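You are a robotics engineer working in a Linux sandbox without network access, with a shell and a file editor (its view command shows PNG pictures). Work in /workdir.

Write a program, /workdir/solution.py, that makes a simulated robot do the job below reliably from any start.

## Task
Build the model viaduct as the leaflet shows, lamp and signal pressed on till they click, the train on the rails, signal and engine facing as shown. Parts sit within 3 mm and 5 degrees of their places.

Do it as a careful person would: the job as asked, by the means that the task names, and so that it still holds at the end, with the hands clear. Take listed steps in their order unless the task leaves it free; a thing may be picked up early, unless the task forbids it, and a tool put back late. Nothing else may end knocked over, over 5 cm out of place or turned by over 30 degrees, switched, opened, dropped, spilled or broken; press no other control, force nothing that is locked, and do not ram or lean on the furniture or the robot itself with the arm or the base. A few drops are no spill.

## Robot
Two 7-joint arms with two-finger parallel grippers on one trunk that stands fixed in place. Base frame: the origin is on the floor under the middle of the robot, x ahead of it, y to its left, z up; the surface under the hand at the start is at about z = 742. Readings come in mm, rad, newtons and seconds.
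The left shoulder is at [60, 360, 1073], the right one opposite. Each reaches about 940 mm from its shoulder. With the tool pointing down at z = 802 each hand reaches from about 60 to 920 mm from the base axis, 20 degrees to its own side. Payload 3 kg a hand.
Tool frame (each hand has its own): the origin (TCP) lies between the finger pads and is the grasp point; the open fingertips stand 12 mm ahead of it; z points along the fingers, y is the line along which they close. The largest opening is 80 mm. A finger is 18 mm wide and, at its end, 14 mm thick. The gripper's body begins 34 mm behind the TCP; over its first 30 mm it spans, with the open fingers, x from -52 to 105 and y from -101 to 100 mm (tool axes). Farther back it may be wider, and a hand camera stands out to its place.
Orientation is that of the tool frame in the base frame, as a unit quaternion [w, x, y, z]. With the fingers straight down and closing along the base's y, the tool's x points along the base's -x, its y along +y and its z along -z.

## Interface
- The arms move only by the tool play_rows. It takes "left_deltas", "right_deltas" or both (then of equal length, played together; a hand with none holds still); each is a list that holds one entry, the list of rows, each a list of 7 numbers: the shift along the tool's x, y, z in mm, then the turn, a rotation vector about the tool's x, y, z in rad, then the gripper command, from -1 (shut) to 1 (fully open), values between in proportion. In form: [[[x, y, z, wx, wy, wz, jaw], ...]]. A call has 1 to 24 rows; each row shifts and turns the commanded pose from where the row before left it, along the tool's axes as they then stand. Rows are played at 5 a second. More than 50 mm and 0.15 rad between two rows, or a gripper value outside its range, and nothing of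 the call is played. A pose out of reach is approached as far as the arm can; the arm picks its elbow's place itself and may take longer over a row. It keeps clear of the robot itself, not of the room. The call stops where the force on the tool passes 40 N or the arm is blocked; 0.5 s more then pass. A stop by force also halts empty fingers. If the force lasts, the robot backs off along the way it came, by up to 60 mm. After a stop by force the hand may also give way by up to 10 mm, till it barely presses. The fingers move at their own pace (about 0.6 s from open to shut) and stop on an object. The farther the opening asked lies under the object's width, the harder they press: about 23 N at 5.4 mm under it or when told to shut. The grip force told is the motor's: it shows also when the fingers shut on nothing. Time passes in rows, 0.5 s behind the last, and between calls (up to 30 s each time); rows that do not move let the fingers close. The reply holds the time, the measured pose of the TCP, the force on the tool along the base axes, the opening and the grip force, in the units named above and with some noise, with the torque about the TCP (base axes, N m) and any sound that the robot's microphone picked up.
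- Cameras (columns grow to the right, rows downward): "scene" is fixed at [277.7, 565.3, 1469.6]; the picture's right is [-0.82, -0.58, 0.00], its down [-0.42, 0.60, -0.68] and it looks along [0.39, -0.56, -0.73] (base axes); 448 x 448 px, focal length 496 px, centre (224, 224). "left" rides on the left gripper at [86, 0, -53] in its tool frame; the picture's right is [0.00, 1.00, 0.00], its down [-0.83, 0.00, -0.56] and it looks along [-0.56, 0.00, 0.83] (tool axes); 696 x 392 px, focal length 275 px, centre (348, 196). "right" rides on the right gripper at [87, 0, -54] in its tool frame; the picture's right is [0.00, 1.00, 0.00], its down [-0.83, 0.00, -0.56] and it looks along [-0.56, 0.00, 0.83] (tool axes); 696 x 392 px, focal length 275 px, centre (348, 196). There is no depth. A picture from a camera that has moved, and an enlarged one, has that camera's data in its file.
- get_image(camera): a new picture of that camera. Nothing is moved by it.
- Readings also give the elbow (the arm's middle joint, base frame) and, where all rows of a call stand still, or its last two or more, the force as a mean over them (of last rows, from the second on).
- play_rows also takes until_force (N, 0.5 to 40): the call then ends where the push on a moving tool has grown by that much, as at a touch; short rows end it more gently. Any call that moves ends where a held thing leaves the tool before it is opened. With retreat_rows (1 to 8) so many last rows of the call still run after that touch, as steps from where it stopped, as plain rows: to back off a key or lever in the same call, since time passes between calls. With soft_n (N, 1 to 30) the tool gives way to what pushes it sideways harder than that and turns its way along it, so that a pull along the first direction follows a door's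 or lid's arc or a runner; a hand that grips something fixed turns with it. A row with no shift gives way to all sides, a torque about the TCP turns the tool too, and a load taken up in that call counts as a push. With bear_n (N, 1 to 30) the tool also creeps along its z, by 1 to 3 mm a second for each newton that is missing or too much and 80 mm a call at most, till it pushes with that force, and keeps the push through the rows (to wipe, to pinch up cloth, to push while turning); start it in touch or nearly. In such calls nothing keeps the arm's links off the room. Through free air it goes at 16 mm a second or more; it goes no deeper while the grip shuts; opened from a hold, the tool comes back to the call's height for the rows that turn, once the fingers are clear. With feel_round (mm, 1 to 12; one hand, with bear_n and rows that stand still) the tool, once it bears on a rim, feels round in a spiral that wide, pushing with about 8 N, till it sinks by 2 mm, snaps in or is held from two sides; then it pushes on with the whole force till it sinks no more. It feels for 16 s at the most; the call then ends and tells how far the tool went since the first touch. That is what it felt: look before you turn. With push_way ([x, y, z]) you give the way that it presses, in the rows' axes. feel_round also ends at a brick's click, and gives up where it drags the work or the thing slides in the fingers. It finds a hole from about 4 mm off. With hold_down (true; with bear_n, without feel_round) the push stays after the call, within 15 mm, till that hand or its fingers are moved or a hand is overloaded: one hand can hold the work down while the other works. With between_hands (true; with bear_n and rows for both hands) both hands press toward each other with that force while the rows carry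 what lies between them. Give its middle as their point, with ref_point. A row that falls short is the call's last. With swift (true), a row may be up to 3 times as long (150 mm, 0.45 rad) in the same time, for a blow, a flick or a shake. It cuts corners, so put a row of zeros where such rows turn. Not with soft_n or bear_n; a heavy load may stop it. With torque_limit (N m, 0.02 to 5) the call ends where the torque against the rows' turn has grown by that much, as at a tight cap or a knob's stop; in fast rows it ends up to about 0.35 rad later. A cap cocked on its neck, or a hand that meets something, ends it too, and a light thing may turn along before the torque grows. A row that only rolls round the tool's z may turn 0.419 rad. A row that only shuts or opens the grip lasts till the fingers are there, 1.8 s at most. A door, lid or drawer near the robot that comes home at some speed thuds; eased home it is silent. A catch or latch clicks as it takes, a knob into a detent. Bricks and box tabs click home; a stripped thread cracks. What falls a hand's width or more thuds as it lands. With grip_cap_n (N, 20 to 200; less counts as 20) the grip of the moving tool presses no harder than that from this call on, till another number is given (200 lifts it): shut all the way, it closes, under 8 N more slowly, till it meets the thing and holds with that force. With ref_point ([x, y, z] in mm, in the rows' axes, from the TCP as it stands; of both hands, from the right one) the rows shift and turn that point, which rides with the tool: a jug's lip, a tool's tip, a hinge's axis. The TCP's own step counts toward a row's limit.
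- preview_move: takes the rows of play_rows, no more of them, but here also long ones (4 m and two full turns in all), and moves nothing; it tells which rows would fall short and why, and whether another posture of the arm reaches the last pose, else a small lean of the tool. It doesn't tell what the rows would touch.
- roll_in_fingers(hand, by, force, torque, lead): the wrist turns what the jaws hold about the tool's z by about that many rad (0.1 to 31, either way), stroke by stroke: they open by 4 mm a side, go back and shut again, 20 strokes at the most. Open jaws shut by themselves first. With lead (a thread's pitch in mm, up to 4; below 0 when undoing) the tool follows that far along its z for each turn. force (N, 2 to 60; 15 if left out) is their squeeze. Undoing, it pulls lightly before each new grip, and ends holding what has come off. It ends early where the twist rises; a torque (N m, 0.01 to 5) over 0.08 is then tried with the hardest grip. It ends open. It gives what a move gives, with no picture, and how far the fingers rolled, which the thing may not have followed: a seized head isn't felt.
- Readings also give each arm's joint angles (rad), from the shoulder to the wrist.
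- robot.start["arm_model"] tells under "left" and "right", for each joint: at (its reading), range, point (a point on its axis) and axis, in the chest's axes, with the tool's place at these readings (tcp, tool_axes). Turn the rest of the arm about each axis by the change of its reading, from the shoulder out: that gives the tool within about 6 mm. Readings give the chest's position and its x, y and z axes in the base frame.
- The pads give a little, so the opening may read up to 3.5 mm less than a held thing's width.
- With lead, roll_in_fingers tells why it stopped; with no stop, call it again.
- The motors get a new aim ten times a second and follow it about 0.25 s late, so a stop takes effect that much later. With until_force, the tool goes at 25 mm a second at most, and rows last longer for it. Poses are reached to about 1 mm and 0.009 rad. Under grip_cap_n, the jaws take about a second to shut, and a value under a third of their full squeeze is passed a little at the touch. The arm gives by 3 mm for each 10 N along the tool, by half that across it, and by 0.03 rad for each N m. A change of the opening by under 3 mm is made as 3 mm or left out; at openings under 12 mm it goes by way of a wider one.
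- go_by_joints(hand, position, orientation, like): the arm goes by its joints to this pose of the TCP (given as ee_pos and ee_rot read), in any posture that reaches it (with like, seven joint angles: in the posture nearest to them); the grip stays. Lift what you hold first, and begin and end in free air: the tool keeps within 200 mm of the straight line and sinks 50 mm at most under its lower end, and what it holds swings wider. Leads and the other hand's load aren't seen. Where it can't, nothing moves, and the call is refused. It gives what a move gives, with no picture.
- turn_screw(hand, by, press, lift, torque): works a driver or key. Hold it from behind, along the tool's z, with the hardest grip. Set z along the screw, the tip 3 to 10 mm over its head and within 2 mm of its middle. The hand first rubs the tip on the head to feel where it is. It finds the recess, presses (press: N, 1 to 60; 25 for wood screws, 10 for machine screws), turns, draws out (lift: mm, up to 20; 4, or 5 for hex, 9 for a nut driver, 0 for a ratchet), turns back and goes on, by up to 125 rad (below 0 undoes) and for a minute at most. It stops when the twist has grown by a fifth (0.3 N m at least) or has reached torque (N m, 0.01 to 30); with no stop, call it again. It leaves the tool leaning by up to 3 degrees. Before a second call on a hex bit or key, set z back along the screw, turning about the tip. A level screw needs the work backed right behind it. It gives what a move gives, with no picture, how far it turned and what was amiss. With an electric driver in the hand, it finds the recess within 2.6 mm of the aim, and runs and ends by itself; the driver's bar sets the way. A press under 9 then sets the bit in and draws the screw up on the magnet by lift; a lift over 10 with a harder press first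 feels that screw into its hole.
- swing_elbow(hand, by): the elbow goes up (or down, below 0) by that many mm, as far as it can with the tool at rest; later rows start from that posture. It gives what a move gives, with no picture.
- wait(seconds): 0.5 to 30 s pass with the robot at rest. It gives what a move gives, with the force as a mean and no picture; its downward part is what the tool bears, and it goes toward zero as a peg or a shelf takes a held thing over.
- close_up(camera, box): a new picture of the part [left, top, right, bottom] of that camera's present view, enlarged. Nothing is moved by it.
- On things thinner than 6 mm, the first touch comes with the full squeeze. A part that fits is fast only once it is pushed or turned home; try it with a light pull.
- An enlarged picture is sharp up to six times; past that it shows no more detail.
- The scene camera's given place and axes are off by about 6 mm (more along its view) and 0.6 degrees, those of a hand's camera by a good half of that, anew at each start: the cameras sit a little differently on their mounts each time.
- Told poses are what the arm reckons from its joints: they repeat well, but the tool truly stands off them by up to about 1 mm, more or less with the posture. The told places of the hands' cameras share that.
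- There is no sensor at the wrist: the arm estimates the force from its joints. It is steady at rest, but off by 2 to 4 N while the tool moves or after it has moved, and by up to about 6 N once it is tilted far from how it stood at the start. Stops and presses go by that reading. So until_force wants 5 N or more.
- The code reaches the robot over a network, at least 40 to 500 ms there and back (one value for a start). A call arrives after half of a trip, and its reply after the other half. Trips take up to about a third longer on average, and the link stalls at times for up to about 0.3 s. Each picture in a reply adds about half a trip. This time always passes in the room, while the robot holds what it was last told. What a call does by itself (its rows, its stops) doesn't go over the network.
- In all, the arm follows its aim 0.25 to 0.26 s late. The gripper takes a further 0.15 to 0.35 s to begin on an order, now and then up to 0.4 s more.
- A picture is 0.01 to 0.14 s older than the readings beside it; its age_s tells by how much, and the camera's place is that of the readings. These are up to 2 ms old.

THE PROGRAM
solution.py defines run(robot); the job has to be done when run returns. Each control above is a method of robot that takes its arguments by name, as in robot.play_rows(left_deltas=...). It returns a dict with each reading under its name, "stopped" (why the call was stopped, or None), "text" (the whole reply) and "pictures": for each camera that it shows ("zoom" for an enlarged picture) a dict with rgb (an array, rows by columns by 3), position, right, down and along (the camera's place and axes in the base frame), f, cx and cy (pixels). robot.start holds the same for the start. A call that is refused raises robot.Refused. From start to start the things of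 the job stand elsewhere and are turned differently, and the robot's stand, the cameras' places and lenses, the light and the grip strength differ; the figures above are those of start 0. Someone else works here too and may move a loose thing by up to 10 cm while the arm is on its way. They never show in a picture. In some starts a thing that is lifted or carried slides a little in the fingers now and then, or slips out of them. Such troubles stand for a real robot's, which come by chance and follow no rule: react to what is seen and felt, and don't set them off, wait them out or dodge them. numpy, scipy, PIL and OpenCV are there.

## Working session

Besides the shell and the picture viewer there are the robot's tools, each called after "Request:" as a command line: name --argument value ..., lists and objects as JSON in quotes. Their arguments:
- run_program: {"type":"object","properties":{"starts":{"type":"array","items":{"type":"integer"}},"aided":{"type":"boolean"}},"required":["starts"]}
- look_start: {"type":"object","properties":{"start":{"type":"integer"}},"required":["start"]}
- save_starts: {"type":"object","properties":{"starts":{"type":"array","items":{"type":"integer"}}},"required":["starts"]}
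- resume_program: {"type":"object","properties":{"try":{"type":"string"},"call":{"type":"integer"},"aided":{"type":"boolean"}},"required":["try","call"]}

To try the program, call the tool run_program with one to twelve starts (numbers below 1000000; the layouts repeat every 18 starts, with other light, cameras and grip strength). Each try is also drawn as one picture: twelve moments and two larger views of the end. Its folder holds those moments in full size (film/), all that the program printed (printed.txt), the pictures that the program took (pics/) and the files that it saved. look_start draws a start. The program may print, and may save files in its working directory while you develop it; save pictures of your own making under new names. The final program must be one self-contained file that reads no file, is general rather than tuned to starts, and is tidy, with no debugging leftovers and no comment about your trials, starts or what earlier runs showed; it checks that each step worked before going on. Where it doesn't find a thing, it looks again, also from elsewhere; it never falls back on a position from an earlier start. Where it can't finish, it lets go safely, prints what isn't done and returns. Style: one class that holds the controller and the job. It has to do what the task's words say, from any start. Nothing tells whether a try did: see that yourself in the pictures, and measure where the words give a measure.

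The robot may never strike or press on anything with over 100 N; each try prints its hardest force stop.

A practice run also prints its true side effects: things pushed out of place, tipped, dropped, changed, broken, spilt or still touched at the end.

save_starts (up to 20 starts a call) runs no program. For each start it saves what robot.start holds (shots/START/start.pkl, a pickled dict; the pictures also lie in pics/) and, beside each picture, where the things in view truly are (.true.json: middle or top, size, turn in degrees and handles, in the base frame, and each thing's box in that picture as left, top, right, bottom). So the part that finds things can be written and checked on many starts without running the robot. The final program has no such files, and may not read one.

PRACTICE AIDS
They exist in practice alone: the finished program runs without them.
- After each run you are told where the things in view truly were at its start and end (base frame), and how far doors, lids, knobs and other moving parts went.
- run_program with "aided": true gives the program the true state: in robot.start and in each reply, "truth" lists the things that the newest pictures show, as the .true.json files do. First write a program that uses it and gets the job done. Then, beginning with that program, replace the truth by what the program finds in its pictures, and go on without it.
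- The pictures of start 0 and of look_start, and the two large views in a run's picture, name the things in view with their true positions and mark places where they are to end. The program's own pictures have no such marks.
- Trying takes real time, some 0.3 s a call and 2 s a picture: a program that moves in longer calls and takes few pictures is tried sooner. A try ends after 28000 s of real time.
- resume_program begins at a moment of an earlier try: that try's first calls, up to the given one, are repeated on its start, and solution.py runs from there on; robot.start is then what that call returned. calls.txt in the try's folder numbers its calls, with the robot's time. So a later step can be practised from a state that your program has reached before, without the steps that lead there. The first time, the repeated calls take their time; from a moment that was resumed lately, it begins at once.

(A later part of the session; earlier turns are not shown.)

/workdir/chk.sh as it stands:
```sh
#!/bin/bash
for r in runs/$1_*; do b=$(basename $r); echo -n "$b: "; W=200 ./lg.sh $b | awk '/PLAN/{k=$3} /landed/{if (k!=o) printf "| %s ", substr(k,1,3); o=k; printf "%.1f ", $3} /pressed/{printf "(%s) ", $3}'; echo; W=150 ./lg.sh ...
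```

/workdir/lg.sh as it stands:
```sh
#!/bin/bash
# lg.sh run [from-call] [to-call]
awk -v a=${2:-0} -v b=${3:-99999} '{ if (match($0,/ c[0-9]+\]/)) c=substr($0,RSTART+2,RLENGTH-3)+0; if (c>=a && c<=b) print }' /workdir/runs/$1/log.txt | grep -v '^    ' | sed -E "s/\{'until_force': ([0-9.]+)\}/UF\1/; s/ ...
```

```bash
cd /workdir; ./chk.sh 049 2>&1 | cut -c1-330; grep -h 'clinging?' runs/049_*/log.txt | cut -c1-100
```

```text
049_start101: | abu -0.3 1.0 | pie 0.3 -0.1 | hut 0.7 | arc 0.0 -0.7 -0.3 | dec -0.3 | tra 0.9 0.8 0.7 2.1 0.6 | par 0.5 3.4 0.4 -0.4 -0.2 -0.6 0.0 -0.3 0.4 -0.4 0.3 2.0 1.9 -0.6 | lam 1.5 (True) | sig 1.4 (True) | wag 0.7 | eng -0.4 
[c127] MISHAP the pier slipped out of the fingers
[c226] MISHAP the arch slipped out of the fingers
[c244] closely arch [515.6 372.2 760.4] 4 [0.0, 0.74] <506.3,390.0,760.0 yaw-151.5 tilt88.1>
049_start102: | abu 0.9 -0.3 | pie 0.4 -0.2 | hut 0.5 | arc 0.1 -1.0 0.4 | dec 0.3 | tra -0.4 2.3 -0.4 | par -0.4 2.4 -0.5 -0.8 1.7 -1.0 | lam 0.7 (True) | sig 1.5 (True) | wag 0.4 | eng -0.0 
[c59] closely abutment [499.4 300.6 757.4] 4 [0.0, 0.72] <561.3,305.5,754.3 yaw95.9 tilt90.0>
[c207] MISHAP the arch is not where it was
[c225] closely arch [828.6 245.9 762. ] 4 [0.0, 0.78] <828.8,245.4,742.2 yaw172.0 tilt0.4>
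049_start103: | abu 0.7 -0.3 | pie -0.1 -0.1 | hut 0.4 | arc 0.3 -0.2 -0.6 | dec -0.3 | tra 0.1 2.4 -0.1 | par -0.6 2.1 -1.1 -0.8 1.8 -1.0 | lam 1.2 (True) | sig 2.9 (True) | wag 0.7 | eng -0.1 
[c72] MISHAP the engine slipped out of the fingers
[c84] closely engine [623. -2.5 793.8] 4 [0.0, 0.42] <647.1,47.9,759.7 yaw-3.6 tilt71.2>
[c337] MISHAP the parapet slipped out of the fingers
[c507] MISHAP the wagon is not where it was
[c535] closely wagon [ 804.2 -316.3 755.1] 4 [0.0, 0.52] <803.5,-314.9,743.7 yaw115.1 tilt5.1>
049_start104: | abu -0.0 -0.1 | pie -0.1 0.9 | hut 1.7 | arc -1.1 -0.4 0.3 | dec 0.1 | tra 0.2 2.8 -0.1 | par -0.5 2.2 -0.5 -0.3 2.6 -0.3 | lam 0.3 (True) | sig 2.0 (True) | wag 0.6 | eng -1.2 
[c56] closely hut [787.9 238.5 757.6] 4 [0.0, 0.72] <788.1,236.2,741.0 yaw133.9 tilt2.4>
[c66] closely track [ 577.3 -347. 749.6] 4 [0.0, 0.63] <576.5,-346.9,744.6 yaw-117.7 tilt1.7>
[c516] closely wagon [719.2 -79.9 876.6] 4 [0.0, 0.4, 0.34] <719.0,-79.8,863.5 yaw-90.5 tilt0.4>
049_start105: | abu 0.6 -0.5 | pie -0.4 -0.3 | hut 0.7 | arc 0.1 1.0 3.0 (False) 0.5 | dec -0.4 | tra 0.5 3.0 0.6 | par -0.0 2.5 0.4 1.0 3.6 0.6 | lam 1.7 (True) | sig 1.6 (True) | wag 0.1 | eng -0.0 
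[c54] MISHAP the fingers met something on their way to the signal
[c262] MISHAP the arch has shifted in the fingers
[c316] MISHAP the deck slipped out of the fingers
[c515] MISHAP the signal slipped out of the fingers
049_start106: | abu 0.9 1.4 | pie 0.0 0.2 | hut 0.4 | arc 0.7 -0.4 0.2 
[c52] MISHAP the deck is not where it was
[c66] play r 1 t=179 [744.9 -32.5 759.4] err [-0.3 -0.2 1.2] 0.60 F [-2.2, 0.1, 2.8] gap 7.40 el 1141 STOP1: the force on the tool passed its limit 
[c66] MISHAP the fingers missed the lamp
[c402] MISHAP there is no way to take the deck to its place
[c422] MISHAP there is no way to take the deck to its place
[c451] closely deck [526.5 -92.3 753.5] 4 [0.0, 0.91] <526.2,-92.4,742.7 yaw-92.1 tilt0.1>
[c451] MISHAP there is no way to take the deck to its place
[c479] closely deck [526.5 -92. 753.7] 4 [0.0, 0.9] <526.4,-92.1,742.2 yaw-92.1 tilt0.5>
[c479] MISHAP there is no way to take the deck to its place
[c507] closely deck [526.3 -91.7 754.1] 4 [0.0, 0.91] <526.2,-92.0,742.9 yaw-92.2 tilt0.3>
[c507] MISHAP there is no way to take the deck to its place
[c533] closely deck [526.5 -92.1 753.1] 4 [0.0, 0.87] <526.3,-92.3,742.9 yaw-92.1 tilt0.3>
[c533] MISHAP there is no way to take the deck to its place
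[c559] closely deck [526.4 -92.1 753.4] 4 [0.0, 0.9] <526.4,-92.2,742.9 yaw-92.1 tilt0.4>
[c559] MISHAP there is no way to take the deck to its place
[c589] closely deck [526.4 -92.2 753.1] 4 [0.0, 0.91] <526.0,-92.2,742.3 yaw-92.1 tilt0.5>
[c589] MISHAP there is no way to take the deck to its place
[c617] closely deck [526.1 -92.3 753.4] 4 [0.0, 0.88] <526.2,-91.8,742.4 yaw-92.1 tilt0.4>
[c617] MISHAP there is no way to take the deck to its place
[c645] closely deck [526.3 -92.4 753.4] 4 [0.0, 0.72] <526.5,-91.9,744.4 yaw-92.3 tilt0.7>
[c645] MISHAP there is no way to take the deck to its place
[c677] closely deck [ 440.1 -172.2 750.4] 4 [0.0, 0.91] <526.3,-91.8,742.2 yaw-92.2 tilt0.6>
[c677] MISHAP there is no way to take the deck to its place
[c702] closely deck [ 435.5 -183.6 854. ] 4 [0.0, 0.91] <526.0,-92.4,742.9 yaw-92.2 tilt0.2>
[c702] MISHAP there is no way to take the deck to its place
049_start107: | abu 0.5 -0.4 | pie 0.3 0.3 | hut 0.6 | arc 0.7 0.6 -0.2 | dec -0.5 | tra 0.3 3.1 0.3 | par -1.2 1.3 -1.4 -1.5 0.1 -1.6 | lam 1.4 (True) | sig 2.1 (True) | wag -0.2 | eng 0.1 
[c169] MISHAP the arch slipped out of the fingers
[c180] closely arch [607.7 -50.6 864.1] 4 [0.0, 0.68] <579.5,-18.5,760.6 yaw71.0 tilt89.8>
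[c487] MISHAP the signal slipped out of the fingers
[979s c469] clinging? v114 signal 0.02 0.01
[653s c242] clinging? v66 arch 0.69 0.23
[705s c269] clinging? v71 arch 0.04 0.05
[330s c137] clinging? v41 pier 0.09 0.11
```

View /workdir/runs/049_start106/film.png

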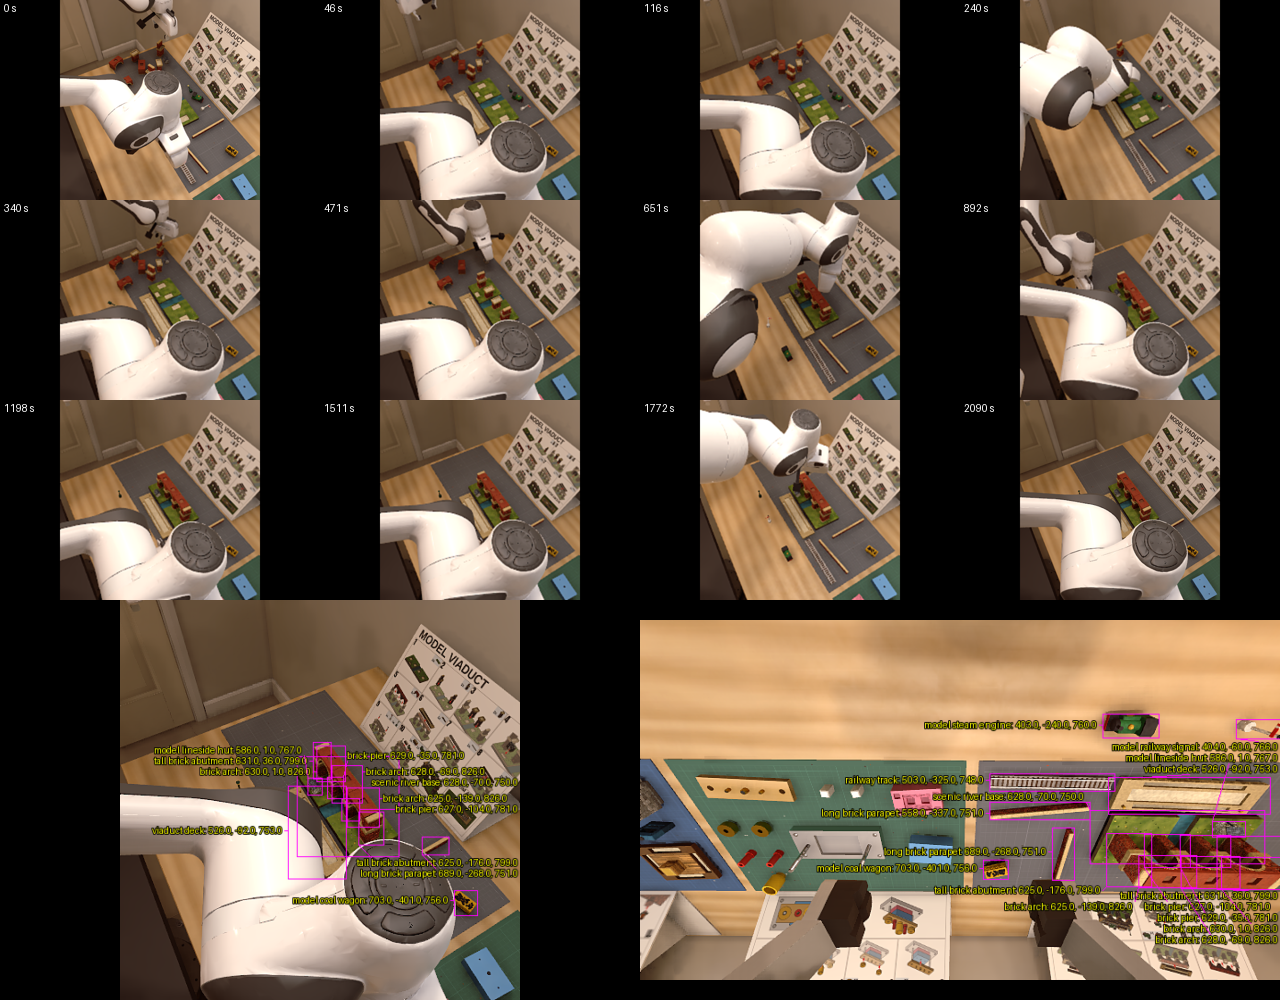

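```bash
cd /workdir && W=190 ./lg.sh 049_start106 40 75; W=190 ./lg.sh 049_start106 | grep -E 'PLAN|MISHAP' | head -40
```

```text
[c41] play r 24 t=74 [ 705.4 -424.9 1070.2] err [-0.3 -0.6 -0.6] 0.25 F [-0.1, -0.9, -0.9] gap 80.00 el 1378 
[c42] play r 2 t=74 [ 718.2 -423.5 1071. ] err [-0.3 0.7 -1. ] 0.18 F [-1.0, -1.3, -0.6] gap 80.00 el 1373 
[c44] play r 6 t=76 [ 719. -263.9 1072. ] err [0.5 0.7 0. ] 0.36 F [-0.2, -2.0, -1.9] gap 80.00 el 1372 
[c46] play r 6 t=78 [ 719.5 -105.2 1072. ] err [ 1. -0.2 0. ] 0.36 F [0.1, -1.5, -0.7] gap 80.00 el 1353 
[c47] calibrate right 4 6 [3. 0.7 3.5] 0.72 <628.3,-69.7,742.0 yaw-91.6 tilt0.0>
[c47] found track 0.89 <503.7,-325.3,742.3 yaw89.1 tilt0.6>
[c47] found deck 0.89 <513.5,-64.6,741.9 yaw-90.0 tilt0.3>
[c47] found arch 0.81 <497.7,291.5,742.9 yaw20.6 tilt0.6>
[c47] found arch 0.79 <479.9,139.5,740.8 yaw5.7 tilt1.9>
[c47] found arch 0.77 <603.3,196.4,742.1 yaw62.7 tilt0.4>
[c47] found parapet 0.91 <559.5,-337.6,742.0 yaw96.8 tilt1.0>
[c47] found abutment 0.81 <745.4,247.5,742.5 yaw117.3 tilt0.1>
[c47] found signal 0.80 <723.1,-171.2,750.2 yaw95.6 tilt95.8>
[c47] found abutment 0.80 <613.2,112.5,742.8 yaw18.9 tilt0.8>
[c47] found pier 0.79 <604.2,277.0,742.8 yaw102.9 tilt0.5>
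[c47] found lamp 0.78 <741.2,-64.0,749.5 yaw-106.3 tilt94.3>
[c47] found hut 0.70 <744.9,182.3,741.9 yaw75.9 tilt1.1>
[c47] found pier 0.66 <681.1,148.8,742.5 yaw162.0 tilt0.1>
[c47] found parapet 0.63 <689.9,-267.4,743.0 yaw0.8 tilt0.5>
[c47] found engine 0.58 <743.0,-114.0,741.6 yaw-58.1 tilt0.6>
[c47] found wagon 0.54 <701.6,-400.2,742.6 yaw106.7 tilt3.7>
[c47] world [ 469. -445. 799. 315.] []
[c47] state 268
[c47] PLAN deck left cost 9.26 w 58.20 lean 0 0 from <513.5,-64.6,741.9 yaw-90.0 tilt0.3> to <379.0,-90.0,740.0 yaw-90.0 tilt0.0>
[c48] play l 1 t=107 [ 381.1 481.4 1060. ] err [ 0.6 1.1 -0. ] 0.26 F [1.0, 0.2, 0.3] gap 66.90 el 1373 
[c49] play r 24 t=112 [ 503.1 -342.7 1065.2] err [-0.3 0.8 0.8] 0.51 F [0.7, 0.6, -0.8] gap 80.00 el 1397 
[c50] play r 14 t=116 [ 379.3 -479.7 1060.2] err [-0.7 0.3 0.2] 0.47 F [1.1, 0.6, -0.9] gap 80.00 el 1375 
[c51] play l 19 t=120 [512. -46.4 806.1] err [-1.9 0.2 -0.8] 0.41 F [1.4, -1.3, 0.7] gap 66.90 el 1289 
[c52] loose v21 deck 0.13 <514.7,-65.7,740.3 yaw-92.4 tilt0.7> d [ 1.2 -1. -1.7] [-0.5 0.2 -2.4]
[c52] better 0.13 <514.7,-65.7,740.3 yaw-92.4 tilt0.7>
[c52] MISHAP the deck is not where it was
[c53] play l 7 t=125 [512.6 -45.9 851.5] err [-0.5 0.6 -0.1] 0.41 F [0.8, 0.4, -0.1] gap 66.90 el 1310 
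[c53] state 268
[c54] play l 16 t=129 [ 381.5 480.2 1060.2] err [1.5 0.2 0.2] 0.32 F [1.4, -1.8, -0.9] gap 66.90 el 1374 
[c55] play r 12 t=132 [ 452.8 -64. 1006.5] err [1.3 0.9 0.9] 0.38 F [-0.1, 0.9, -0.8] gap 80.00 el 1388 
[c57] play r 14 t=136 [ 514.7 -80.4 1012.4] err [ 0.7 -0.5 0. ] 0.32 F [-1.5, 0.1, 0.2] gap 80.00 el 1369 
[c59] play r 14 t=139 [ 520.2 -64.5 1013.2] err [ 0.7 -0.3 0.5] 0.13 F [-0.5, -0.9, 0.0] gap 80.00 el 1391 
[c60] review engine 0.56 <743.3,-113.8,741.5 yaw-57.9 tilt1.2>
[c60] review signal 0.76 <723.0,-170.8,750.3 yaw95.5 tilt95.8>
[c60] review lamp 0.81 <741.1,-63.9,749.4 yaw-106.5 tilt94.2>
[c60] review parapet 0.85 <558.9,-337.1,742.3 yaw96.7 tilt0.9>
[c60] review track 0.77 <503.2,-324.2,742.8 yaw89.0 tilt0.3>
[c60] review arch 0.80 <602.9,196.3,742.6 yaw62.5 tilt0.4>
[c60] review arch 0.67 <479.4,139.9,741.4 yaw6.1 tilt1.6>
[c60] review abutment 0.81 <612.4,112.7,743.3 yaw18.8 tilt0.8>
[c60] found deck 0.84 <526.2,-92.0,742.3 yaw-92.2 tilt0.1>
[c60] state 271
[c60] PLAN lamp right cost 47.22 w 4.60 lean 24 24 from <741.1,-63.9,749.4 yaw-106.5 tilt94.2> to <410.1,-203.7,748.1 yaw-76.5 tilt94.2>
[c61] play r 1 t=170 [ 520.1 -64.2 1012.8] err [ 0.3 0.1 -0.1] 0.24 F [-0.5, -1.0, -0.5] gap 60.20 el 1391 
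[c62] play r 13 t=173 [745.2 -33.7 807.6] err [-0.4 -1. -0.1] 0.43 F [-0.6, -1.3, 0.5] gap 60.20 el 1172 
[c63] loose v25 lamp 0.95 <740.7,-63.5,749.8 yaw-112.3 tilt94.1> d [-0.5 0.4 0.4] [0.2 0.4 0.1]
[c64] play r 4 UF10 t=175 [745.5 -33. 792.3] err [ 0.3 -0.7 -0.9] 0.52 F [-1.4, -0.4, 0.3] gap 60.20 el 1163 
[c65] play r 10 UF7 t=178 [745.2 -32.8 758.2] err [ 0. -0.5 0. ] 0.52 F [-0.9, -1.3, 0.8] gap 60.20 el 1140 
[c66] play r 1 t=179 [744.9 -32.5 759.4] err [-0.3 -0.2 1.2] 0.60 F [-2.2, 0.1, 2.8] gap 7.40 el 1141 STOP1: the force on the tool passed its limit 
[c66] MISHAP the fingers missed the lamp
[c67] play r 1 t=180 [744.9 -32.4 758.4] err [-0.2 -0. -0.3] 0.60 F [0.0, -1.0, 0.1] gap 16.30 el 1141 
[c68] play r 7 t=182 [745.6 -32.9 803. ] err [ 0.5 -0.6 -0.6] 0.60 F [-0.3, -0.2, -1.2] gap 16.30 el 1169 
[c69] play r 17 t=186 [ 689.3 -59.3 1004.7] err [ 0.5 -0.2 -0.9] 0.74 F [-0.4, 0.3, 0.5] gap 16.30 el 1258 
[c71] play r 14 t=190 [ 752.2 -47.1 1012.5] err [ 0.5 -0.8 0.1] 0.60 F [-1.7, -0.4, -0.5] gap 16.30 el 1226 
[c73] play r 14 t=193 [ 751.3 -30.3 1012.9] err [ 1.2 -0.6 0.2] 0.64 F [0.8, -0.2, -1.2] gap 16.30 el 1273 
[c74] review engine 0.62 <742.3,-114.1,742.0 yaw-57.9 tilt1.0>
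[c74] review signal 0.73 <722.8,-170.8,750.3 yaw95.7 tilt95.4>
[c74] review lamp 0.08 <746.5,-63.1,749.8 yaw-103.6 tilt94.1>
[c74] review parapet 0.77 <689.4,-267.3,742.9 yaw1.0 tilt1.0>
[c74] review deck 0.87 <526.5,-91.8,742.3 yaw-92.3 tilt0.2>
[c74] review arch 0.66 <602.5,197.0,741.8 yaw63.1 tilt0.7>
[c74] review hut 0.71 <744.8,182.6,741.8 yaw74.4 tilt0.8>
[c74] review pier 0.82 <680.6,149.5,742.0 yaw162.1 tilt0.5>
[c74] review abutment 0.82 <611.8,113.3,741.7 yaw19.2 tilt0.5>
[c74] review abutment 0.84 <744.9,249.6,742.4 yaw117.7 tilt1.0>
[c74] found lamp 0.83 <767.4,-66.3,750.4 yaw-56.2 tilt94.5>
[c74] state 271
[c74] PLAN lamp right cost 33.53 w 4.60 lean 29 29 from <767.4,-66.3,750.4 yaw-56.2 tilt94.5> to <365.5,80.3,748.3 yaw123.8 tilt94.5>
[c75] play r 1 t=224 [ 751.2 -30.2 1013.1] err [ 0.6 -0.3 0.3] 0.65 F [0.7, -0.2, -1.2] gap 39.40 el 1273 
[c47] PLAN deck left cost 9.26 w 58.20 lean 0 0 from <513.5,-64.6,741.9 yaw-90.0 tilt0.3> to <379.0,-90.0,740.0 yaw-90.0 tilt0.0>
[c52] MISHAP the deck is not where it was
[c60] PLAN lamp right cost 47.22 w 4.60 lean 24 24 from <741.1,-63.9,749.4 yaw-106.5 tilt94.2> to <410.1,-203.7,748.1 yaw-76.5 tilt94.2>
[c66] MISHAP the fingers missed the lamp
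[c74] PLAN lamp right cost 33.53 w 4.60 lean 29 29 from <767.4,-66.3,750.4 yaw-56.2 tilt94.5> to <365.5,80.3,748.3 yaw123.8 tilt94.5>
[c90] PLAN signal right cost 30.63 w 15 lean 5 5 from <722.8,-170.8,750.3 yaw95.7 tilt95.4> to <389.2,-83.6,748.2 yaw155.7 tilt95.4>
[c108] PLAN engine right cost 10.52 w 53.50 lean 1 0 from <742.3,-114.1,742.0 yaw-57.9 tilt1.0> to <404.0,-240.0,740.0 yaw-90.0 tilt0.0>
[c123] PLAN abutment left cost 0.43 w 13 lean 1 0 from <744.9,249.6,742.4 yaw117.7 tilt1.0> to slot
[c144] PLAN abutment left cost 0.10 w 13 lean 1 0 from <611.8,113.3,741.7 yaw19.2 tilt0.5> to slot
[c163] PLAN pier left cost 0.10 w 44 lean 0 0 from <604.2,277.0,742.8 yaw102.9 tilt0.5> to slot
[c182] PLAN pier left cost 2.63 w 44 lean 0 0 from <680.6,149.5,742.0 yaw162.1 tilt0.5> to slot
[c200] PLAN hut left cost 2.39 w 30 lean 14 15 from <744.8,182.6,741.8 yaw74.4 tilt0.8> to slot
[c219] PLAN arch right cost 0.10 w 36 lean 1 0 from <497.7,291.5,742.9 yaw20.6 tilt0.6> to slot
[c244] PLAN arch left cost 0.10 w 36 lean 1 0 from <602.5,197.0,741.8 yaw63.1 tilt0.7> to slot
[c265] PLAN arch right cost 0.57 w 36 lean 2 0 from <479.4,139.9,741.4 yaw6.1 tilt1.6> to slot
[c299] PLAN signal right cost 20.54 w 4.60 lean 29 66 from <389.4,-83.9,748.2 yaw156.0 tilt95.4> to <407.2,-58.1,740.0 yaw30.0 tilt0.0>
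[c325] PLAN signal left cost 13.12 w 4.60 lean 15 15 from <407.6,-57.6,740.0 yaw30.1 tilt0.3> to <407.8,-60.0,740.0 yaw0.0 tilt0.0>
[c349] PLAN lamp left cost 19.79 w 4.60 lean 32 63 from <366.0,81.6,748.3 yaw126.1 tilt94.7> to <429.0,90.0,740.0 yaw-120.0 tilt0.0>
[c378] PLAN lamp left cost 11.81 w 4.60 lean 15 15 from <428.7,89.5,740.0 yaw-119.9 tilt0.5> to <429.0,90.0,740.0 yaw0.0 tilt0.0>
[c402] MISHAP there is no way to take the deck to its place
[c422] MISHAP there is no way to take the deck to its place
[c451] MISHAP there is no way to take the deck to its place
[c479] MISHAP there is no way to take the deck to its place
[c507] MISHAP there is no way to take the deck to its place
[c533] MISHAP there is no way to take the deck to its place
[c559] MISHAP there is no way to take the deck to its place
[c589] MISHAP there is no way to take the deck to its place
[c617] MISHAP there is no way to take the deck to its place
[c645] MISHAP there is no way to take the deck to its place
[c677] MISHAP there is no way to take the deck to its place
[c702] MISHAP there is no way to take the deck to its place
```

```bash
cd /workdir && sed -n 586,792p src/60_job.py
```

```text
        note_fit('site', views[-1], assembly(supports), site, support, frame) #D
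        return site @ slot.place

    # ------------------------------------------------------------ planning

    def cloud_at_turn(self, slot, part):
        """What will stand about the part when the slot's turn has come."""
        earlier = [other for other in self.slots[:slot.number] if not other.part]
        used = [other for other in self.parts if not other.slot and other.kind is not slot.kind
                and any(other.kind is step.kind for step in earlier)]
        return np.vstack([self.cloud([part, *used]),
                          *(apply(self.base.frame @ step.place, step.kind.skin) for step in earlier)])

    def free_spots(self, kind, cloud, aside=False):
        """Level spots, on the mat or before it, with much room about them, the best first: in the middle, or aside."""
        near, right, far, left = self.mat
        spots = [np.array([x, y, TABLE_Z - 2 * (x < near)])
                 for x in np.arange(near - 115, far - 40, 25) for y in range(-330, 331, 30)
                 if (abs(x - near) > kind.radius or kind.radius > 70)
                 and right + 40 < y < left - 70 - kind.radius and 375 < x < 720]
        cloud = cloud[::5]

        def worth(spot):
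            room = (np.linalg.norm(cloud[:, :2] - spot[:2], axis=1) - 0.9 * (cloud[:, 2] - TABLE_Z).clip(0, 80)).min()
            detour = np.hypot(spot[0] - 500, abs(spot[1]) - 250 * aside)
            return min(room, 50 + kind.radius) - (0.3 if aside else 0.12) * detour

        chosen = []
        for spot in sorted(spots, key=worth, reverse=True):
            if all(np.linalg.norm(spot - other) > (50 if kind.name in POSTS else 90) for other in chosen):
                chosen.append(spot)
        return chosen[:14 if kind.name in POSTS else 6]

    def costs_at(self, kind, frame, grasps, cloud, seating=False):
        return grasp_costs(list(self.arms.values()), kind, frame, grasps, cloud, seating)

    def take_costs(self, part, grasps, cloud):
        takings = [SimpleNamespace(frame=grasp.taking, opening=grasp.opening) for grasp in grasps]
        return self.costs_at(part.kind, part.frame, takings, cloud)

    def options(self, part, slot, grasps):
        """What each hand and grasp costs for taking the part, and for seating it either way round in the slot."""
        kind, later = part.kind, self.cloud_at_turn(slot, part)
        twins = kind.symmetry if kind.name != 'lamp' else [pose()]
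        unfit = [seating_cost(kind, grasp) for grasp in grasps]
        seat = [1.5 * self.costs_at(kind, self.base.frame @ slot.place @ twin, grasps, later, True) + unfit
                for twin in twins]
        return SimpleNamespace(part=part, slot=slot, grasps=grasps, twins=twins, seat=np.array(seat), later=later,
                               take=self.take_costs(part, grasps, self.cloud([part])))

    def grasps_for(self, part, slot, makeshift):
        """The part's usual grasps, and if asked for the best makeshift ones too."""
        grasps = grasps_of(part.kind, part.frame)
        if makeshift:
            options = self.options(part, slot, part.kind.pinches())
            grasps += best_for_each_move(part.kind, options.grasps, np.vstack([options.take, *options.seat]))
        return grasps

    def plan(self, options, spot=None, early=False):
        """The best next move of a part toward its slot, by way of the spot if need be; an early one ends there."""
        part, twins, leave = options.part, options.twins, options.seat.copy()
        unrest = 2 * max(0, self.mishaps[options.slot.number] - 1)
        own = [grasp.cost for grasp in options.grasps] + unrest * self.random.random(len(options.grasps))
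        ends = [self.base.frame @ options.slot.place @ twin for twin in twins]
        if spot is not None:
            cloud = np.vstack([self.cloud([part]), options.later]) if early else self.cloud([part])
            stages = stages_at(spot, part.kind, part.frame, cloud)
            between = [self.costs_at(part.kind, stage, options.grasps, cloud) for stage in stages]
            between = np.reshape(between, (-1, *options.take.shape))
            for _ in range(4):
                onward = (between + own + leave.min(0)).min((1, 2), keepdims=True)
                onward = onward.clip(0, 99) if early else onward
                leave = np.concatenate([options.seat, between + REGRASP_COST + onward])
            ends += stages
        leave[:early * len(twins)] = np.inf
        total = leave + options.take + own
        end, hand, grasp = np.unravel_index(total.argmin(), total.shape)
        twin = twins[end] if end < len(twins) else None
        return SimpleNamespace(cost=total.min(), part=part, slot=options.slot, early=early, hand=HANDS[hand],
                               grasp=options.grasps[grasp], meeting=None, end=ends[end], twin=twin)

    def best_plan(self, parts, slot, early=False):
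        """The cheapest next move of any of the parts toward the slot, with usual grasps if they will do; or None."""
        cheapest = partial(min, key=lambda plan: plan.cost)
        post = slot.kind.name in POSTS
        best, enough = SimpleNamespace(cost=np.inf), REGRASP_COST * (3.5 if post else 2.2)
        for makeshift in (False, True)[:1 if post else 2]:
            choices = [self.options(part, slot, self.grasps_for(part, slot, makeshift)) for part in parts]
            choices = [options for options in choices if np.isfinite(options.take.min())]
            best = cheapest([best, *(self.plan(options, early=early) for options in choices)])
            for options in choices if best.cost > REGRASP_COST + 5 else ():
                cloud = np.vstack([self.cloud([options.part]), options.later])
                for spot in self.free_spots(slot.kind, cloud, early and not post):
                    if not early or post or np.linalg.norm(spot[:2] - options.part.frame[:2, 3]) > 60:
                        best = cheapest(best, self.plan(options, spot, early))
                    if best.cost < enough:
                        return best
            if best.cost < enough:
                break
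        if np.isfinite(best.cost):
            return best
        return cheapest(filter(None, (self.plan_hand_over(part, slot) for part in parts)), default=None)

    def plan_hand_over(self, part, slot):
        """A move in which a part that can't be turned upright on the table is passed from one hand to the other."""
        kind, cloud = part.kind, self.cloud([part])
        if part.frame[2, 2] > 0.8 or kind.radius < 70:
            return None
        grasps = kind.pinches()
        own = np.array([grasp.cost for grasp in grasps])
        take = self.costs_at(kind, part.frame, grasps, cloud) + own
        takers = varied(grasps, posture_costs(kind, pose(TABLE_Z * Z), grasps) + own)
        pairs = [(cost + more - 4 * first.frame[:3, 2] @ second.frame[:3, 2], giver, first, second)
                 for giver in (0, 1) for cost, first in varied(grasps, take[giver]) for more, second in takers
                 if np.linalg.norm(first.frame[:3, 3] - second.frame[:3, 3]) > 60
                 and first.frame[:3, 2] @ second.frame[:3, 2] > -0.993]
        pairs = (pair for pair in sorted(pairs, key=lambda pair: pair[0]) if hands_apart(*pair[2:], 20))
        stages = [stage for spot in self.free_spots(kind, cloud)
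                  for stage in stages_at(spot, kind, part.frame, cloud) if stage[2, 2] > 0.9]
        for cost, giver, first, second in islice(pairs, 100):
            meeting = meeting_pose(self.arms.values(), kind, (first, second)[::1 - 2 * giver], cloud)
            if meeting is None:
                continue
            leave = [self.costs_at(kind, stage, [second], cloud)[1 - giver, 0] for stage in stages]
            if np.isfinite(min(leave, default=np.inf)):
                return SimpleNamespace(cost=cost, part=part, slot=slot, early=False, hand=HANDS[giver], grasp=first,
                                       meeting=meeting, second=second, end=stages[np.argmin(leave)], twin=None)
        return None

    def cheapest_take(self, part, cloud):
        grasps = grasps_of(part.kind, part.frame)
        return (self.take_costs(part, grasps, cloud) + [grasp.cost for grasp in grasps]).min()

    def last_slot_for(self, part):
        return [slot for slot in self.slots if slot.kind is part.kind and not slot.part][-1]

    def move_aside(self, part):
        return self.best_plan([part], self.last_slot_for(part), early=True) if part.early_moves < 3 else None

    def clear_away(self, part, slot):
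        return self.best_plan([part], slot) if part.kind is slot.kind else self.move_aside(part)

    def lift_out(self, slot):
        """A move that takes the slot's part out again, which then no longer counts as built in; or None."""
        part = slot.part
        self.unseat(part)
        plan = self.move_aside(part)
        if plan is None:
            self.enter(part, slot)
        return plan

    def dig_out(self, part):
        """A move that lifts out one of the built parts between which a loose one lies out of reach; or None."""
        if np.isfinite(self.take_costs(part, part.kind.pinches(), self.cloud([part])).min()):
            return None
        free = [slot.part for slot in self.built() if slot.kind.name not in POSTS and not self.bears_others(slot)]
        for group in (*combinations(free, 1), *combinations(free, 2)):
            if np.isfinite(self.cheapest_take(part, self.cloud([part, *group]))):
                if plan := self.lift_out(group[0].slot):
                    return plan
        return None

    def dismantle(self):
        """A move that lifts off the part that was built in last."""
        slot = self.built()[-1]
        plan = None if slot.part.pressed else self.lift_out(slot)
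        if plan is None:
            raise RuntimeError(f'the {slot.kind.name} is in the way and cannot be lifted off')
        return plan

    def rescue(self, part, slot):
        """A move for a part that has fallen on the model or that the growing model would shut in; else None."""
        if part.pressed:
            return None
        if self.on_model(apply(part.frame, part.kind.centre)):
            return self.clear_away(part, slot) or self.dig_out(part)
        if part.kind is not slot.kind and np.linalg.norm(part.frame[:2, 3] - self.base.frame[:2, 3]) < 330:
            later = self.cheapest_take(part, self.cloud_at_turn(self.last_slot_for(part), part))
            if later > 6 and self.cheapest_take(part, self.cloud([part])) < later - 2:
                return self.move_aside(part)
        return None

    def next_move(self, slot):
        """First what covers the slot or may be caught in the model, else the slot's part, else what hems that in."""
        if self.bears_others(slot):
            return self.dismantle()
        for part in self.loose():
            if plan := self.rescue(part, slot):
                return plan
        for part in self.loose():
            if gap_between(slot.kind, self.base.frame @ slot.place, apply(part.frame, part.kind.skin), 3) < 3:
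                if plan := self.clear_away(part, slot):
                    return plan
                self.doubt(part)
                raise RuntimeError(f'the {part.kind.name} is in the way')
        parts = self.loose(slot.kind)
        if plan := self.best_plan(parts, slot):
            return plan
        neighbours = [(np.linalg.norm(other.frame[:2, 3] - spot) - other.kind.radius, other) for part in parts
                      for spot in (part.frame[:2, 3], (480, 0)) for other in self.loose() if other is not part]
        for distance, other in sorted(neighbours, key=lambda item: item[0]):
            if distance < 130 and (plan := self.move_aside(other)):
                return plan
        for part in parts:
            self.doubt(part)
        raise RuntimeError(f'there is no way to take the {slot.kind.name} to its place')
```

```bash
cd /workdir && sed -n 1,215p src/50_grasp.py; cat dev.py
```

```text
# ---------------------------------------------------------------- grasps and ways

# Per kind, best first: the axis along which the jaws close, the middle of the gripped faces, the width there,
# how far the fingertips reach past that middle, and how far toward the camera a long part is taken off its middle.
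GRIPS = {
    'abutment': [(X, (5.45, 0, 76), 13, 9, 0), (Y, (5.45, 0, 76), 35.9, 9, 0), (Y, (-1, 0, 54.5), 44, 8, 0),
                 (X, (-1, 0, 54.5), 30, 8, 0), (Y, (0, 0, 30), 35.8, 8, 0), (X, (0, 0, 30), 23.8, 8, 0)],
    'pier': [(Y, (0, 0, 54.5), 44, 9, 0), (X, (0, 0, 54.5), 28, 9, 0),
             (Y, (0, 0, 30), 35.8, 7, 0), (X, (0, 0, 30), 19.8, 9, 0)],
    'hut': [(X, (0, 0, 17), 30, 8, 0), (Y, (0, 0, 17), 20.5, 8, 0)],
    'arch': [(Y, (0, 0, 34), 36, 10, 0), (X, (0, 0, 27), 69, 8, 0),
             (Y, (0, 0, 27), 36, 9, 24), (Y, (0, 0, 27), 36, 9, -24)],
    'deck': [(Y, (0, 0, 10), 58.2, 7, 18), (Y, (0, 0, 10), 58.2, 7, 0), (Y, (0, 0, 10), 58.2, 7, 34)],
    'track': [(Y, (0, 0, 7), 24.2, 2.2, 30), (Y, (0, 0, 7), 24.2, 2.2, 45), (Y, (0, 0, 7), 24.2, 2.2, 15)],
    'parapet': [(Y, (0, 0, 15.5), 8.2, 2, 10), (Y, (0, 0, 15.5), 8.2, 2, 24), (Y, (0, 0, 15.5), 8.2, 2, 0)],
    'wagon': [(Y, (0, 0, 19), 23.9, 6, 0), (X, (0, 0, 18), 44.4, 6, 0)],
    'engine': [(Y, (-3, 0, 20), 24.2, 7, 0), (X, (0, 0, 20), 53.5, 7, 0)],
}
POST_WIDTH = 4.6
MOST_ROLL = 0.55
RELIEF_CORNER = np.array([-100, -900])


def make_grasp(frame, width, cost, from_top=False):
    """A grasp: the tool's pose in the part's frame, the width held, the opening to come and go with, and a cost.

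    'taking' is the tool's pose before the fingers shut; it differs where they are to turn the part as they do.
    """
    return SimpleNamespace(frame=frame, taking=frame, width=width, opening=min(80, max(17, round(width + 9))),
                           cost=cost, from_top=from_top)


def grasp_from(axis, angle, middle, width, depth, ahead=0, cost=0.0):
    """The grasp that closes along an axis and comes from an angle about it off the part's top."""
    approach = turn(axis, angle) @ -Z
    rotation = np.column_stack([np.cross(axis, approach), axis, approach])
    cosine = max(abs(approach[2]), np.hypot(*approach[:2]))
    tips = (middle + ahead * np.sign(rotation[0, 0]) * X
            + approach * (depth - 9 * np.sqrt(max(0, 1 - cosine ** 2))) / cosine)
    return make_grasp(pose(tips - 12 * approach, rotation), width, cost, approach[2] < -0.85)


def grasps_of(kind, frame):
    """The usual grasps of a part, which now has the given pose, in which the hand touches it with the pads alone."""
    grasps = [grasp_from(side * axis, side * angle, middle, width, depth, ahead, 0.4 * rank)
              for rank, (axis, middle, width, depth, ahead) in enumerate(GRIPS.get(kind.name, ()))
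              for side in (1, -1) for angle in range(0, 360, 15)]
    if kind.name in POSTS:
        grasps += [grasp_from(turn(Z, heading) @ Y, angle, 27 * Z, POST_WIDTH, 10.2)
                   for heading in range(0, 360, 45) for angle in (0, -15, 15, -30, 30)]
        if frame[2, 2] < 0.7:
            grasps += grasps_of_lying_post(frame[2, :3])
    return [grasp for grasp in grasps if gap_between(HAND_BODY, grasp.frame, kind.skin, 4) > 3
            and gap_between(fingers(round(grasp.width) + 3), grasp.frame, kind.skin, 1) > 0.05]


def grasps_of_lying_post(up):
    """By the shaft, by the foot, and askew by the shaft so that the post swings round between the pads."""
    grasps = []
    for axis, side in product(unit(np.cross(Z, up)) * [[1], [-1]], (1, -1)):
        grasps += [grasp_from(axis, side * angle, 6 * Z, 15, 4) for angle in (45, 60, 75, 90)]
        for angle, z in product((*range(54, 67, 3), 75, 90), (26, 30, 34)):
            grasps.append(grasp_from(axis, side * angle, z * Z, POST_WIDTH, 3.6))
            grasps[-1].opening += 22 * (angle < 70)
        for angle, skew in product((60, 70, 80), (-60, -45, -30, 30, 45, 60)):
            grasp = grasp_from(axis, side * angle, 29 * Z, POST_WIDTH, 3.6, cost=9 + abs(skew) / 12)
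            grasp.taking = twisted(grasp.frame, np.r_[0, 0, 0, np.radians(skew) * up], 29 * Z)
            grasp.opening = round(24 + 0.6 * abs(skew))
            grasps.append(grasp)
    return grasps


def pinches_of(kind):
    """Makeshift grasps: between any two opposite faces, from all round, anywhere along the part, deep and shallow."""
    grasps, fine = [], face_samples(kind.solids, kind.planes, 2.0)
    for axis, angle in product((X, Y, Z), range(0, 360, 5)):
        approach = turn(axis, angle) @ np.roll(axis, 1)
        rotation = np.column_stack([np.cross(axis, approach), axis, approach])
        skin, faces, facing = kind.skin @ rotation, fine.points @ rotation, fine.normals @ axis
        for lever in (0, -4, 4, -8, 8, -13, 13, -20, 20, -30, 30, -42, 42, -54, 54):
            x = kind.centre @ rotation[:, 0] + lever
            strip, near = skin[np.abs(skin[:, 0] - x) < 10], np.abs(faces[:, 0] - x) < 8.5
            flanks = [faces[near & (sign * facing > 0.95)] for sign in (-1, 1)]
            for tips in strip[:, 2].min() + np.array([5, 9, 14, 20, 28]) if len(strip) else ():
                sides = np.sort(strip[strip[:, 2] < tips + 0.5, 1])[[0, -1]]
                touched = [flank[(np.abs(flank[:, 1] - y) < 1) & (np.abs(flank[:, 2] - tips + 10) < 9.5)]
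                           for flank, y in zip(flanks, sides)]
                area, width = 4 * min(map(len, touched)), sides[1] - sides[0]
                if area > 20 and width < 72 and np.linalg.norm((touched[0].mean(0) - touched[1].mean(0))[::2]) < 4:
                    frame = pose(rotation @ (x, sides.mean(), tips - 12), rotation)
                    reach = np.linalg.norm((touched[0].mean(0) - kind.centre @ rotation)[::2])
                    grasps += [make_grasp(tool, width, 1.5 + reach / 25 + 120 / area)
                               for tool in (frame, frame * (-1, -1, 1, 1))]
    return grasps


def ways_to_lie(kind):
    """The poses, about the origin, in which a part can safely be left on the table."""
    return [rest @ twin for rest in kind.rests for twin in kind.symmetry[:1 if abs(rest[2, 2]) > 0.9 else None]
            if (kind.corners @ rest[2, :3]).max() + rest[2, 3] < 100]


def best_for_each_move(kind, grasps, costs):
    """The best few grasps for each move between places, given by their rows of costs, and the part's ways to lie."""
    lying = [posture_costs(kind, shifted(rest, TABLE_Z * Z), grasps) for rest in ways_to_lie(kind)]
    own = np.array([grasp.cost for grasp in grasps])
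    totals = (a + b + own for a, b in combinations([*costs, *lying], 2))
    return [grasps[i] for i in sorted({i for total in totals for i in np.argsort(total)[:4] if np.isfinite(total[i])})]


def way_off(tool):
    """The direction nearest to straight up in which the open fingers slide off a part."""
    return unit(Z - tool[:3, 1] * tool[2, 1])


def crowding(tool, opening, cloud):
    """What it costs that the hand comes near the cloud on its way down to a pose; infinite if it may touch."""
    cost = 0.0
    for form, least, ample, rises in ((HAND_BODY, 3, 15, (0, 30)), (fingers(opening), 0.3, 5, (0, 12, 28))):
        gap = ample
        for rise in rises:
            gap = gap_between(form, shifted(tool, rise * way_off(tool)), cloud, gap)
            if gap < least:
                return np.inf
        cost += 4 * (1 - gap / ample) ** 2
    return cost


def catches_neighbour(tool, grasp, cloud):
    """Whether the shut fingers graze something, on their way down, that the open ones would pass at a distance."""
    shut, wide = (min(gap_between(fingers(round(gap)), shifted(tool, rise * Z), cloud, 4) for rise in (0, 12))
                  for gap in (grasp.width, grasp.opening))
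    return shut < min(2.5, wide - 1)


def share_hidden(tree, lens, points):
    """The share of the points that a cloud, given as a search tree, hides from a lens."""
    rays = lens + np.linspace(0, 0.8, 28)[:, None, None] * (points - lens)
    return np.isfinite(tree.query(rays, distance_upper_bound=2.8)[0]).any(0).mean()


def tools_for(frame, grasps):
    return frame @ np.array([grasp.frame for grasp in grasps]).reshape(-1, 4, 4)


def posture_costs(kind, frame, grasps):
    """What it costs, per grasp, that the hand leans and comes near the table; infinite where that goes too far."""
    tools = tools_for(frame, grasps)
    lean = np.degrees(np.arccos((-tools[:, 2, 2]).clip(-1, 1)))
    sunk = min(0, height_over_table(kind, frame))
    headroom = height_over_table(HAND_BODY, tools) - sunk
    fair = (lean < 68) & (np.abs(tools[:, 2, 1]) < MOST_ROLL) & (headroom > 3.5)
    for i in np.flatnonzero(fair):
        fair[i] = height_over_table(fingers(grasps[i].opening), tools[i]) - sunk > 0.3
    return np.where(fair, (lean / 25) ** 2 + 4 * (1 - headroom / 15).clip(0) ** 2, np.inf)


def reach_costs(arm, tools):
    """What it costs that the arm nears its limits or twists its forearm, at and above tool poses; may be infinite."""
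    angles, room, joints = solve_arm(arm, np.concatenate([tools, tools + 50 * np.outer([0, 0, 1, 0], [0, 0, 0, 1])]))
    room = np.where(joints[:, 5, 0] > 270, room, -1).reshape(2, -1).min(0)
    twist = np.abs(angles[:, 4]).reshape(2, -1).max(0)
    return np.where(room > 0.06, 3 * (1 - room / 0.35).clip(0) ** 2 + 12 * (twist - 1.1).clip(0) ** 2, np.inf)


def grasp_costs(arms, kind, frame, grasps, cloud, seating=False):
    """The cost, per hand and grasp, of taking or leaving a part at a pose; infinite where that can't be done.

    For seating a part the shut fingers also have to keep clear, and the camera has to see it from just above.
    """
    tools = tools_for(frame, grasps)
    costs = np.tile(posture_costs(kind, frame, grasps), (len(arms), 1))
    fair = np.isfinite(costs[0])
    if not fair.any():
        return costs
    costs[:, fair] += [reach_costs(arm, tools[fair]) for arm in arms]
    cloud = cloud[np.linalg.norm(cloud - frame[:3, 3], axis=1) < 330 + kind.radius]
    tree = cKDTree(cloud) if seating else None
    skin = apply(shifted(frame, 12 * Z), kind.faces.points[::len(kind.faces.points) // 24])
    with_part = np.vstack([cloud, apply(frame, kind.skin)])
    for i in np.flatnonzero(np.isfinite(costs).any(0)):
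        costs[:, i] += crowding(tools[i], grasps[i].opening, with_part)
        if seating and np.isfinite(costs[:, i]).any():
            unseen = share_hidden(tree, apply(tools[i], LENS) + 12 * Z, skin)
            costs[:, i] += np.inf if catches_neighbour(tools[i], grasps[i], cloud) else 12 * unseen ** 2
    return costs


def seating_cost(kind, grasp):
    """What it costs to seat a part with a grasp.

    Train and posts are best held with the jaws across the viaduct, and inlays not by an end, about which they pivot.
    """
    across = grasp.frame[1, 1] ** 2
    if kind.name in POSTS:
        return 7 * (1 - across) if grasp.from_top else np.inf
    if kind.name in INLAYS:
        return 25 * (abs(grasp.frame[0, 3]) > 50)
    return np.inf if kind.name in TRAIN and across < 0.9 else 0


def stages_at(spot, kind, frame, cloud):
    """The poses in which a part, which now has the given pose, could be left at a spot."""
    if kind.name in POSTS:
        as_it_lies = shifted(frame, -np.r_[apply(frame, kind.centre)[:2], TABLE_Z + height_over_table(kind, frame)])
        rests = [kind.rests[0], as_it_lies] if frame[2, 2] < 0.7 else kind.rests[:1]
    else:
        rests = ways_to_lie(kind)
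    stages = [pose(spot, turn(Z, heading)) @ rest for rest in rests for heading in range(0, 360, 30)]
    return [stage for stage in stages
            if gap_between(kind, stage, cloud, 20) >= 20 and apply(stage, kind.corners)[:, 0].min() > 330]


def part_way(start, end, share, spin=0):
    """The pose at a share of the straight way between two, with so many more full rolls of the tool on all of it."""
import pickle,sys,json,time,glob,os
for f in sorted(glob.glob('/workdir/'+os.environ.get('SRC','src')+'/*.py')): exec(compile(open(f).read(),f,'exec'))
from PIL import Image
from sheet import sheet
np.set_printoptions(legacy='1.25',suppress=True,precision=2,linewidth=170)
def mkview(p,fix=np.eye(4)):
    R=np.array([p['right'],p['down'],p['along']]).T; U,_,V=np.linalg.svd(R)
    return SimpleNamespace(camera=pose(p['position'],U@V)@fix,f=p['f'],centre=np.array([p['cx'],p['cy']])-.5,rgb=p['rgb'],
        image=p["rgb"],blockers=[])
def overlay(v,form,T,others=(),img=None,col=(0,255,255)):
    img=v.rgb.copy() if img is None else img
    t=trace_edges(v,form,T,list(others),1,0.3)
    if t is None: return img
    P=apply(T,form.edges.points[t.index]);H=form.edges.half[t.index]@T[:3,:3].T*0.6
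    for a,b in zip(project(v,P-H)[0],project(v,P+H)[0]):
        cv2.line(img,tuple(np.rint(a*16).astype(int)),tuple(np.rint(b*16).astype(int)),col,1,cv2.LINE_AA,4)
    return img
NAMES={'scenic river base':'base','tall brick abutment':'abutment','brick pier':'pier','long brick parapet':'parapet','brick arch':'arch','viaduct deck':'deck','railway track':'track','model steam engine':'engine','model coal wagon':'wagon','model lineside hut':'hut','model lamp post':'lamp','model railway signal':'signal'}
def things_of(tr): return tr['things'] if isinstance(tr,dict) else tr
MOUNT=pose((86,0,-53),np.array([[0,1,0],[-.8273,0,-.5617],[-.5617,0,.8273]]).T)
def realview(p,M=np.eye(4),gap=80):
    cam=told_camera(p); v=make_view(p,cam@M,cam@inverse(MOUNT),gap); v.rgb=p['rgb']; return v
def note(*a,**k): pass
note_state=note_play=note_view=note_fit=note_world=note_plan=note
def load_rec(run):
    R=pickle.load(open(glob.glob(f'/workdir/runs/{run}/rec.pkl')[0],'rb')); return R
def rec_view(R,n):
    r=[r for r in R if r['what']=='view' and r['n']==n][0]; rgb=cv2.imdecode(r['jpg'],1)
    v=make_view(dict(rgb=rgb,f=r['f'],cx=r['cx'],cy=r['cy']),r['camera'],r['tool'],r['gap']); v.rgb=rgb; v.truth=r['truth']; return v
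def yawof(T): return np.degrees(np.arctan2(T[1,0],T[0,0]))
def restored(run, call=99999):
    R=load_rec(run); r=[r for r in R if r['what']=='state' and r['call']<=call][-1]; st=pickle.loads(r['blob']); start=st.pop('start')
    for p in start['pictures'].values(): p['rgb']=np.zeros(p['rgb'],np.uint8)
    B=ViaductBuilder(SimpleNamespace(start=start,Refused=KeyError)); B.base.frame=st.pop('base')
    for p,(frame,slot,seen,early,*more) in zip(B.parts,st.pop('parts')):
        p.frame,p.last_seen,p.early_moves=frame,seen,early; p.pressed=bool(more and more[0])
        if slot is not None: p.slot=B.slots[slot]; p.slot.part=p
    vars(B).update(st); B.call=r['call']; return B
def fs(x): return f'<{x[0,3]:.1f},{x[1,3]:.1f},{x[2,3]:.1f} yaw{yawof(x):.1f} tilt{np.degrees(np.arccos(np.clip(x[2,2],-1,1))):.1f}>'
def why(B,part,n=5,maxlean=70):
    kind=part.kind; gs=grasps_of(kind,part.frame); out=[]
    clouds={'fix':B.fixtures,'own':apply(part.frame,kind.skin)}
    for i,(k,T) in enumerate(B.things([part])):
        if np.linalg.norm(T[:3,3]-part.frame[:3,3])<300: clouds[k.name+str(i)]=apply(T,k.skin)
    for g in gs:
        t=part.frame@g.frame; lean=np.degrees(np.arccos(-t[2,2]))
        if lean>maxlean or abs(t[2,1])>.2: continue
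        room=[solve_arm(a,[t])[1][0] for a in B.arms.values()]
        res={n:hand_gaps(t,g.opening,c) for n,c in clouds.items()}
        out.append((min(min(r[0],r[1]-2.7) for r in res.values()),f"w{g.width} lean{lean:.0f} yaw{yawof(t):.0f} room{np.array(room)} low{height_over_table(fingers(g.opening),t):.1f} "+str({n:np.array(r) for n,r in res.items() if r[0]<.5 or r[1]<3})))
    print(kind.name,fs(part.frame),len(gs),B.mat)
    for o in sorted(out,key=lambda o:-o[0])[:n]: print('   ',o[1])
def topview(B,name='v/top.png',extra=()):
    s=1.3; img=np.full((int(760*s),int(1000*s),3),235,np.uint8)
    px=lambda P:np.rint(np.c_[(500-P[:,1])*s,(1050-P[:,0])*s]).astype(np.int32)
    n,r,f,l=B.mat; cv2.fillConvexPoly(img,px(np.array([[n,r],[f,r],[f,l],[n,l]])),(170,170,170))
    for p in px(B.fixtures[::3]): cv2.circle(img,tuple(p),1,(0,0,255),-1)
    for k,T in [*B.things(),*extra]:
        for so in k.solids: cv2.polylines(img,[cv2.convexHull(px(apply(T,so.points)))],True,(0,0,0),1)
        cv2.putText(img,getattr(k,'name','')[:4],tuple(px(T[None,:3,3])[0]+8),0,.4,(200,0,0),1)
    Image.fromarray(img).save(name)
RUNOF={**{s:f'015_start{s}' for s in (2,3,4,5)},**{s:f'017_start{s}' for s in (0,1,7,8,10,13)},**{s:f'018_start{s}' for s in (6,9,11,12,14,15,16,17)}}
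def surveyed(s):
    R=load_rec(RUNOF[s]); return restored(RUNOF[s],[r for r in R if r['what']=='state'][0]['call'])
def world(s):
    B=surveyed(s); *fr,B.fixtures,B.mat=pickle.load(open(f'/workdir/v/world{s}.pkl','rb'))
    for p,f in zip(B.parts,fr): p.frame=f
    return B
```

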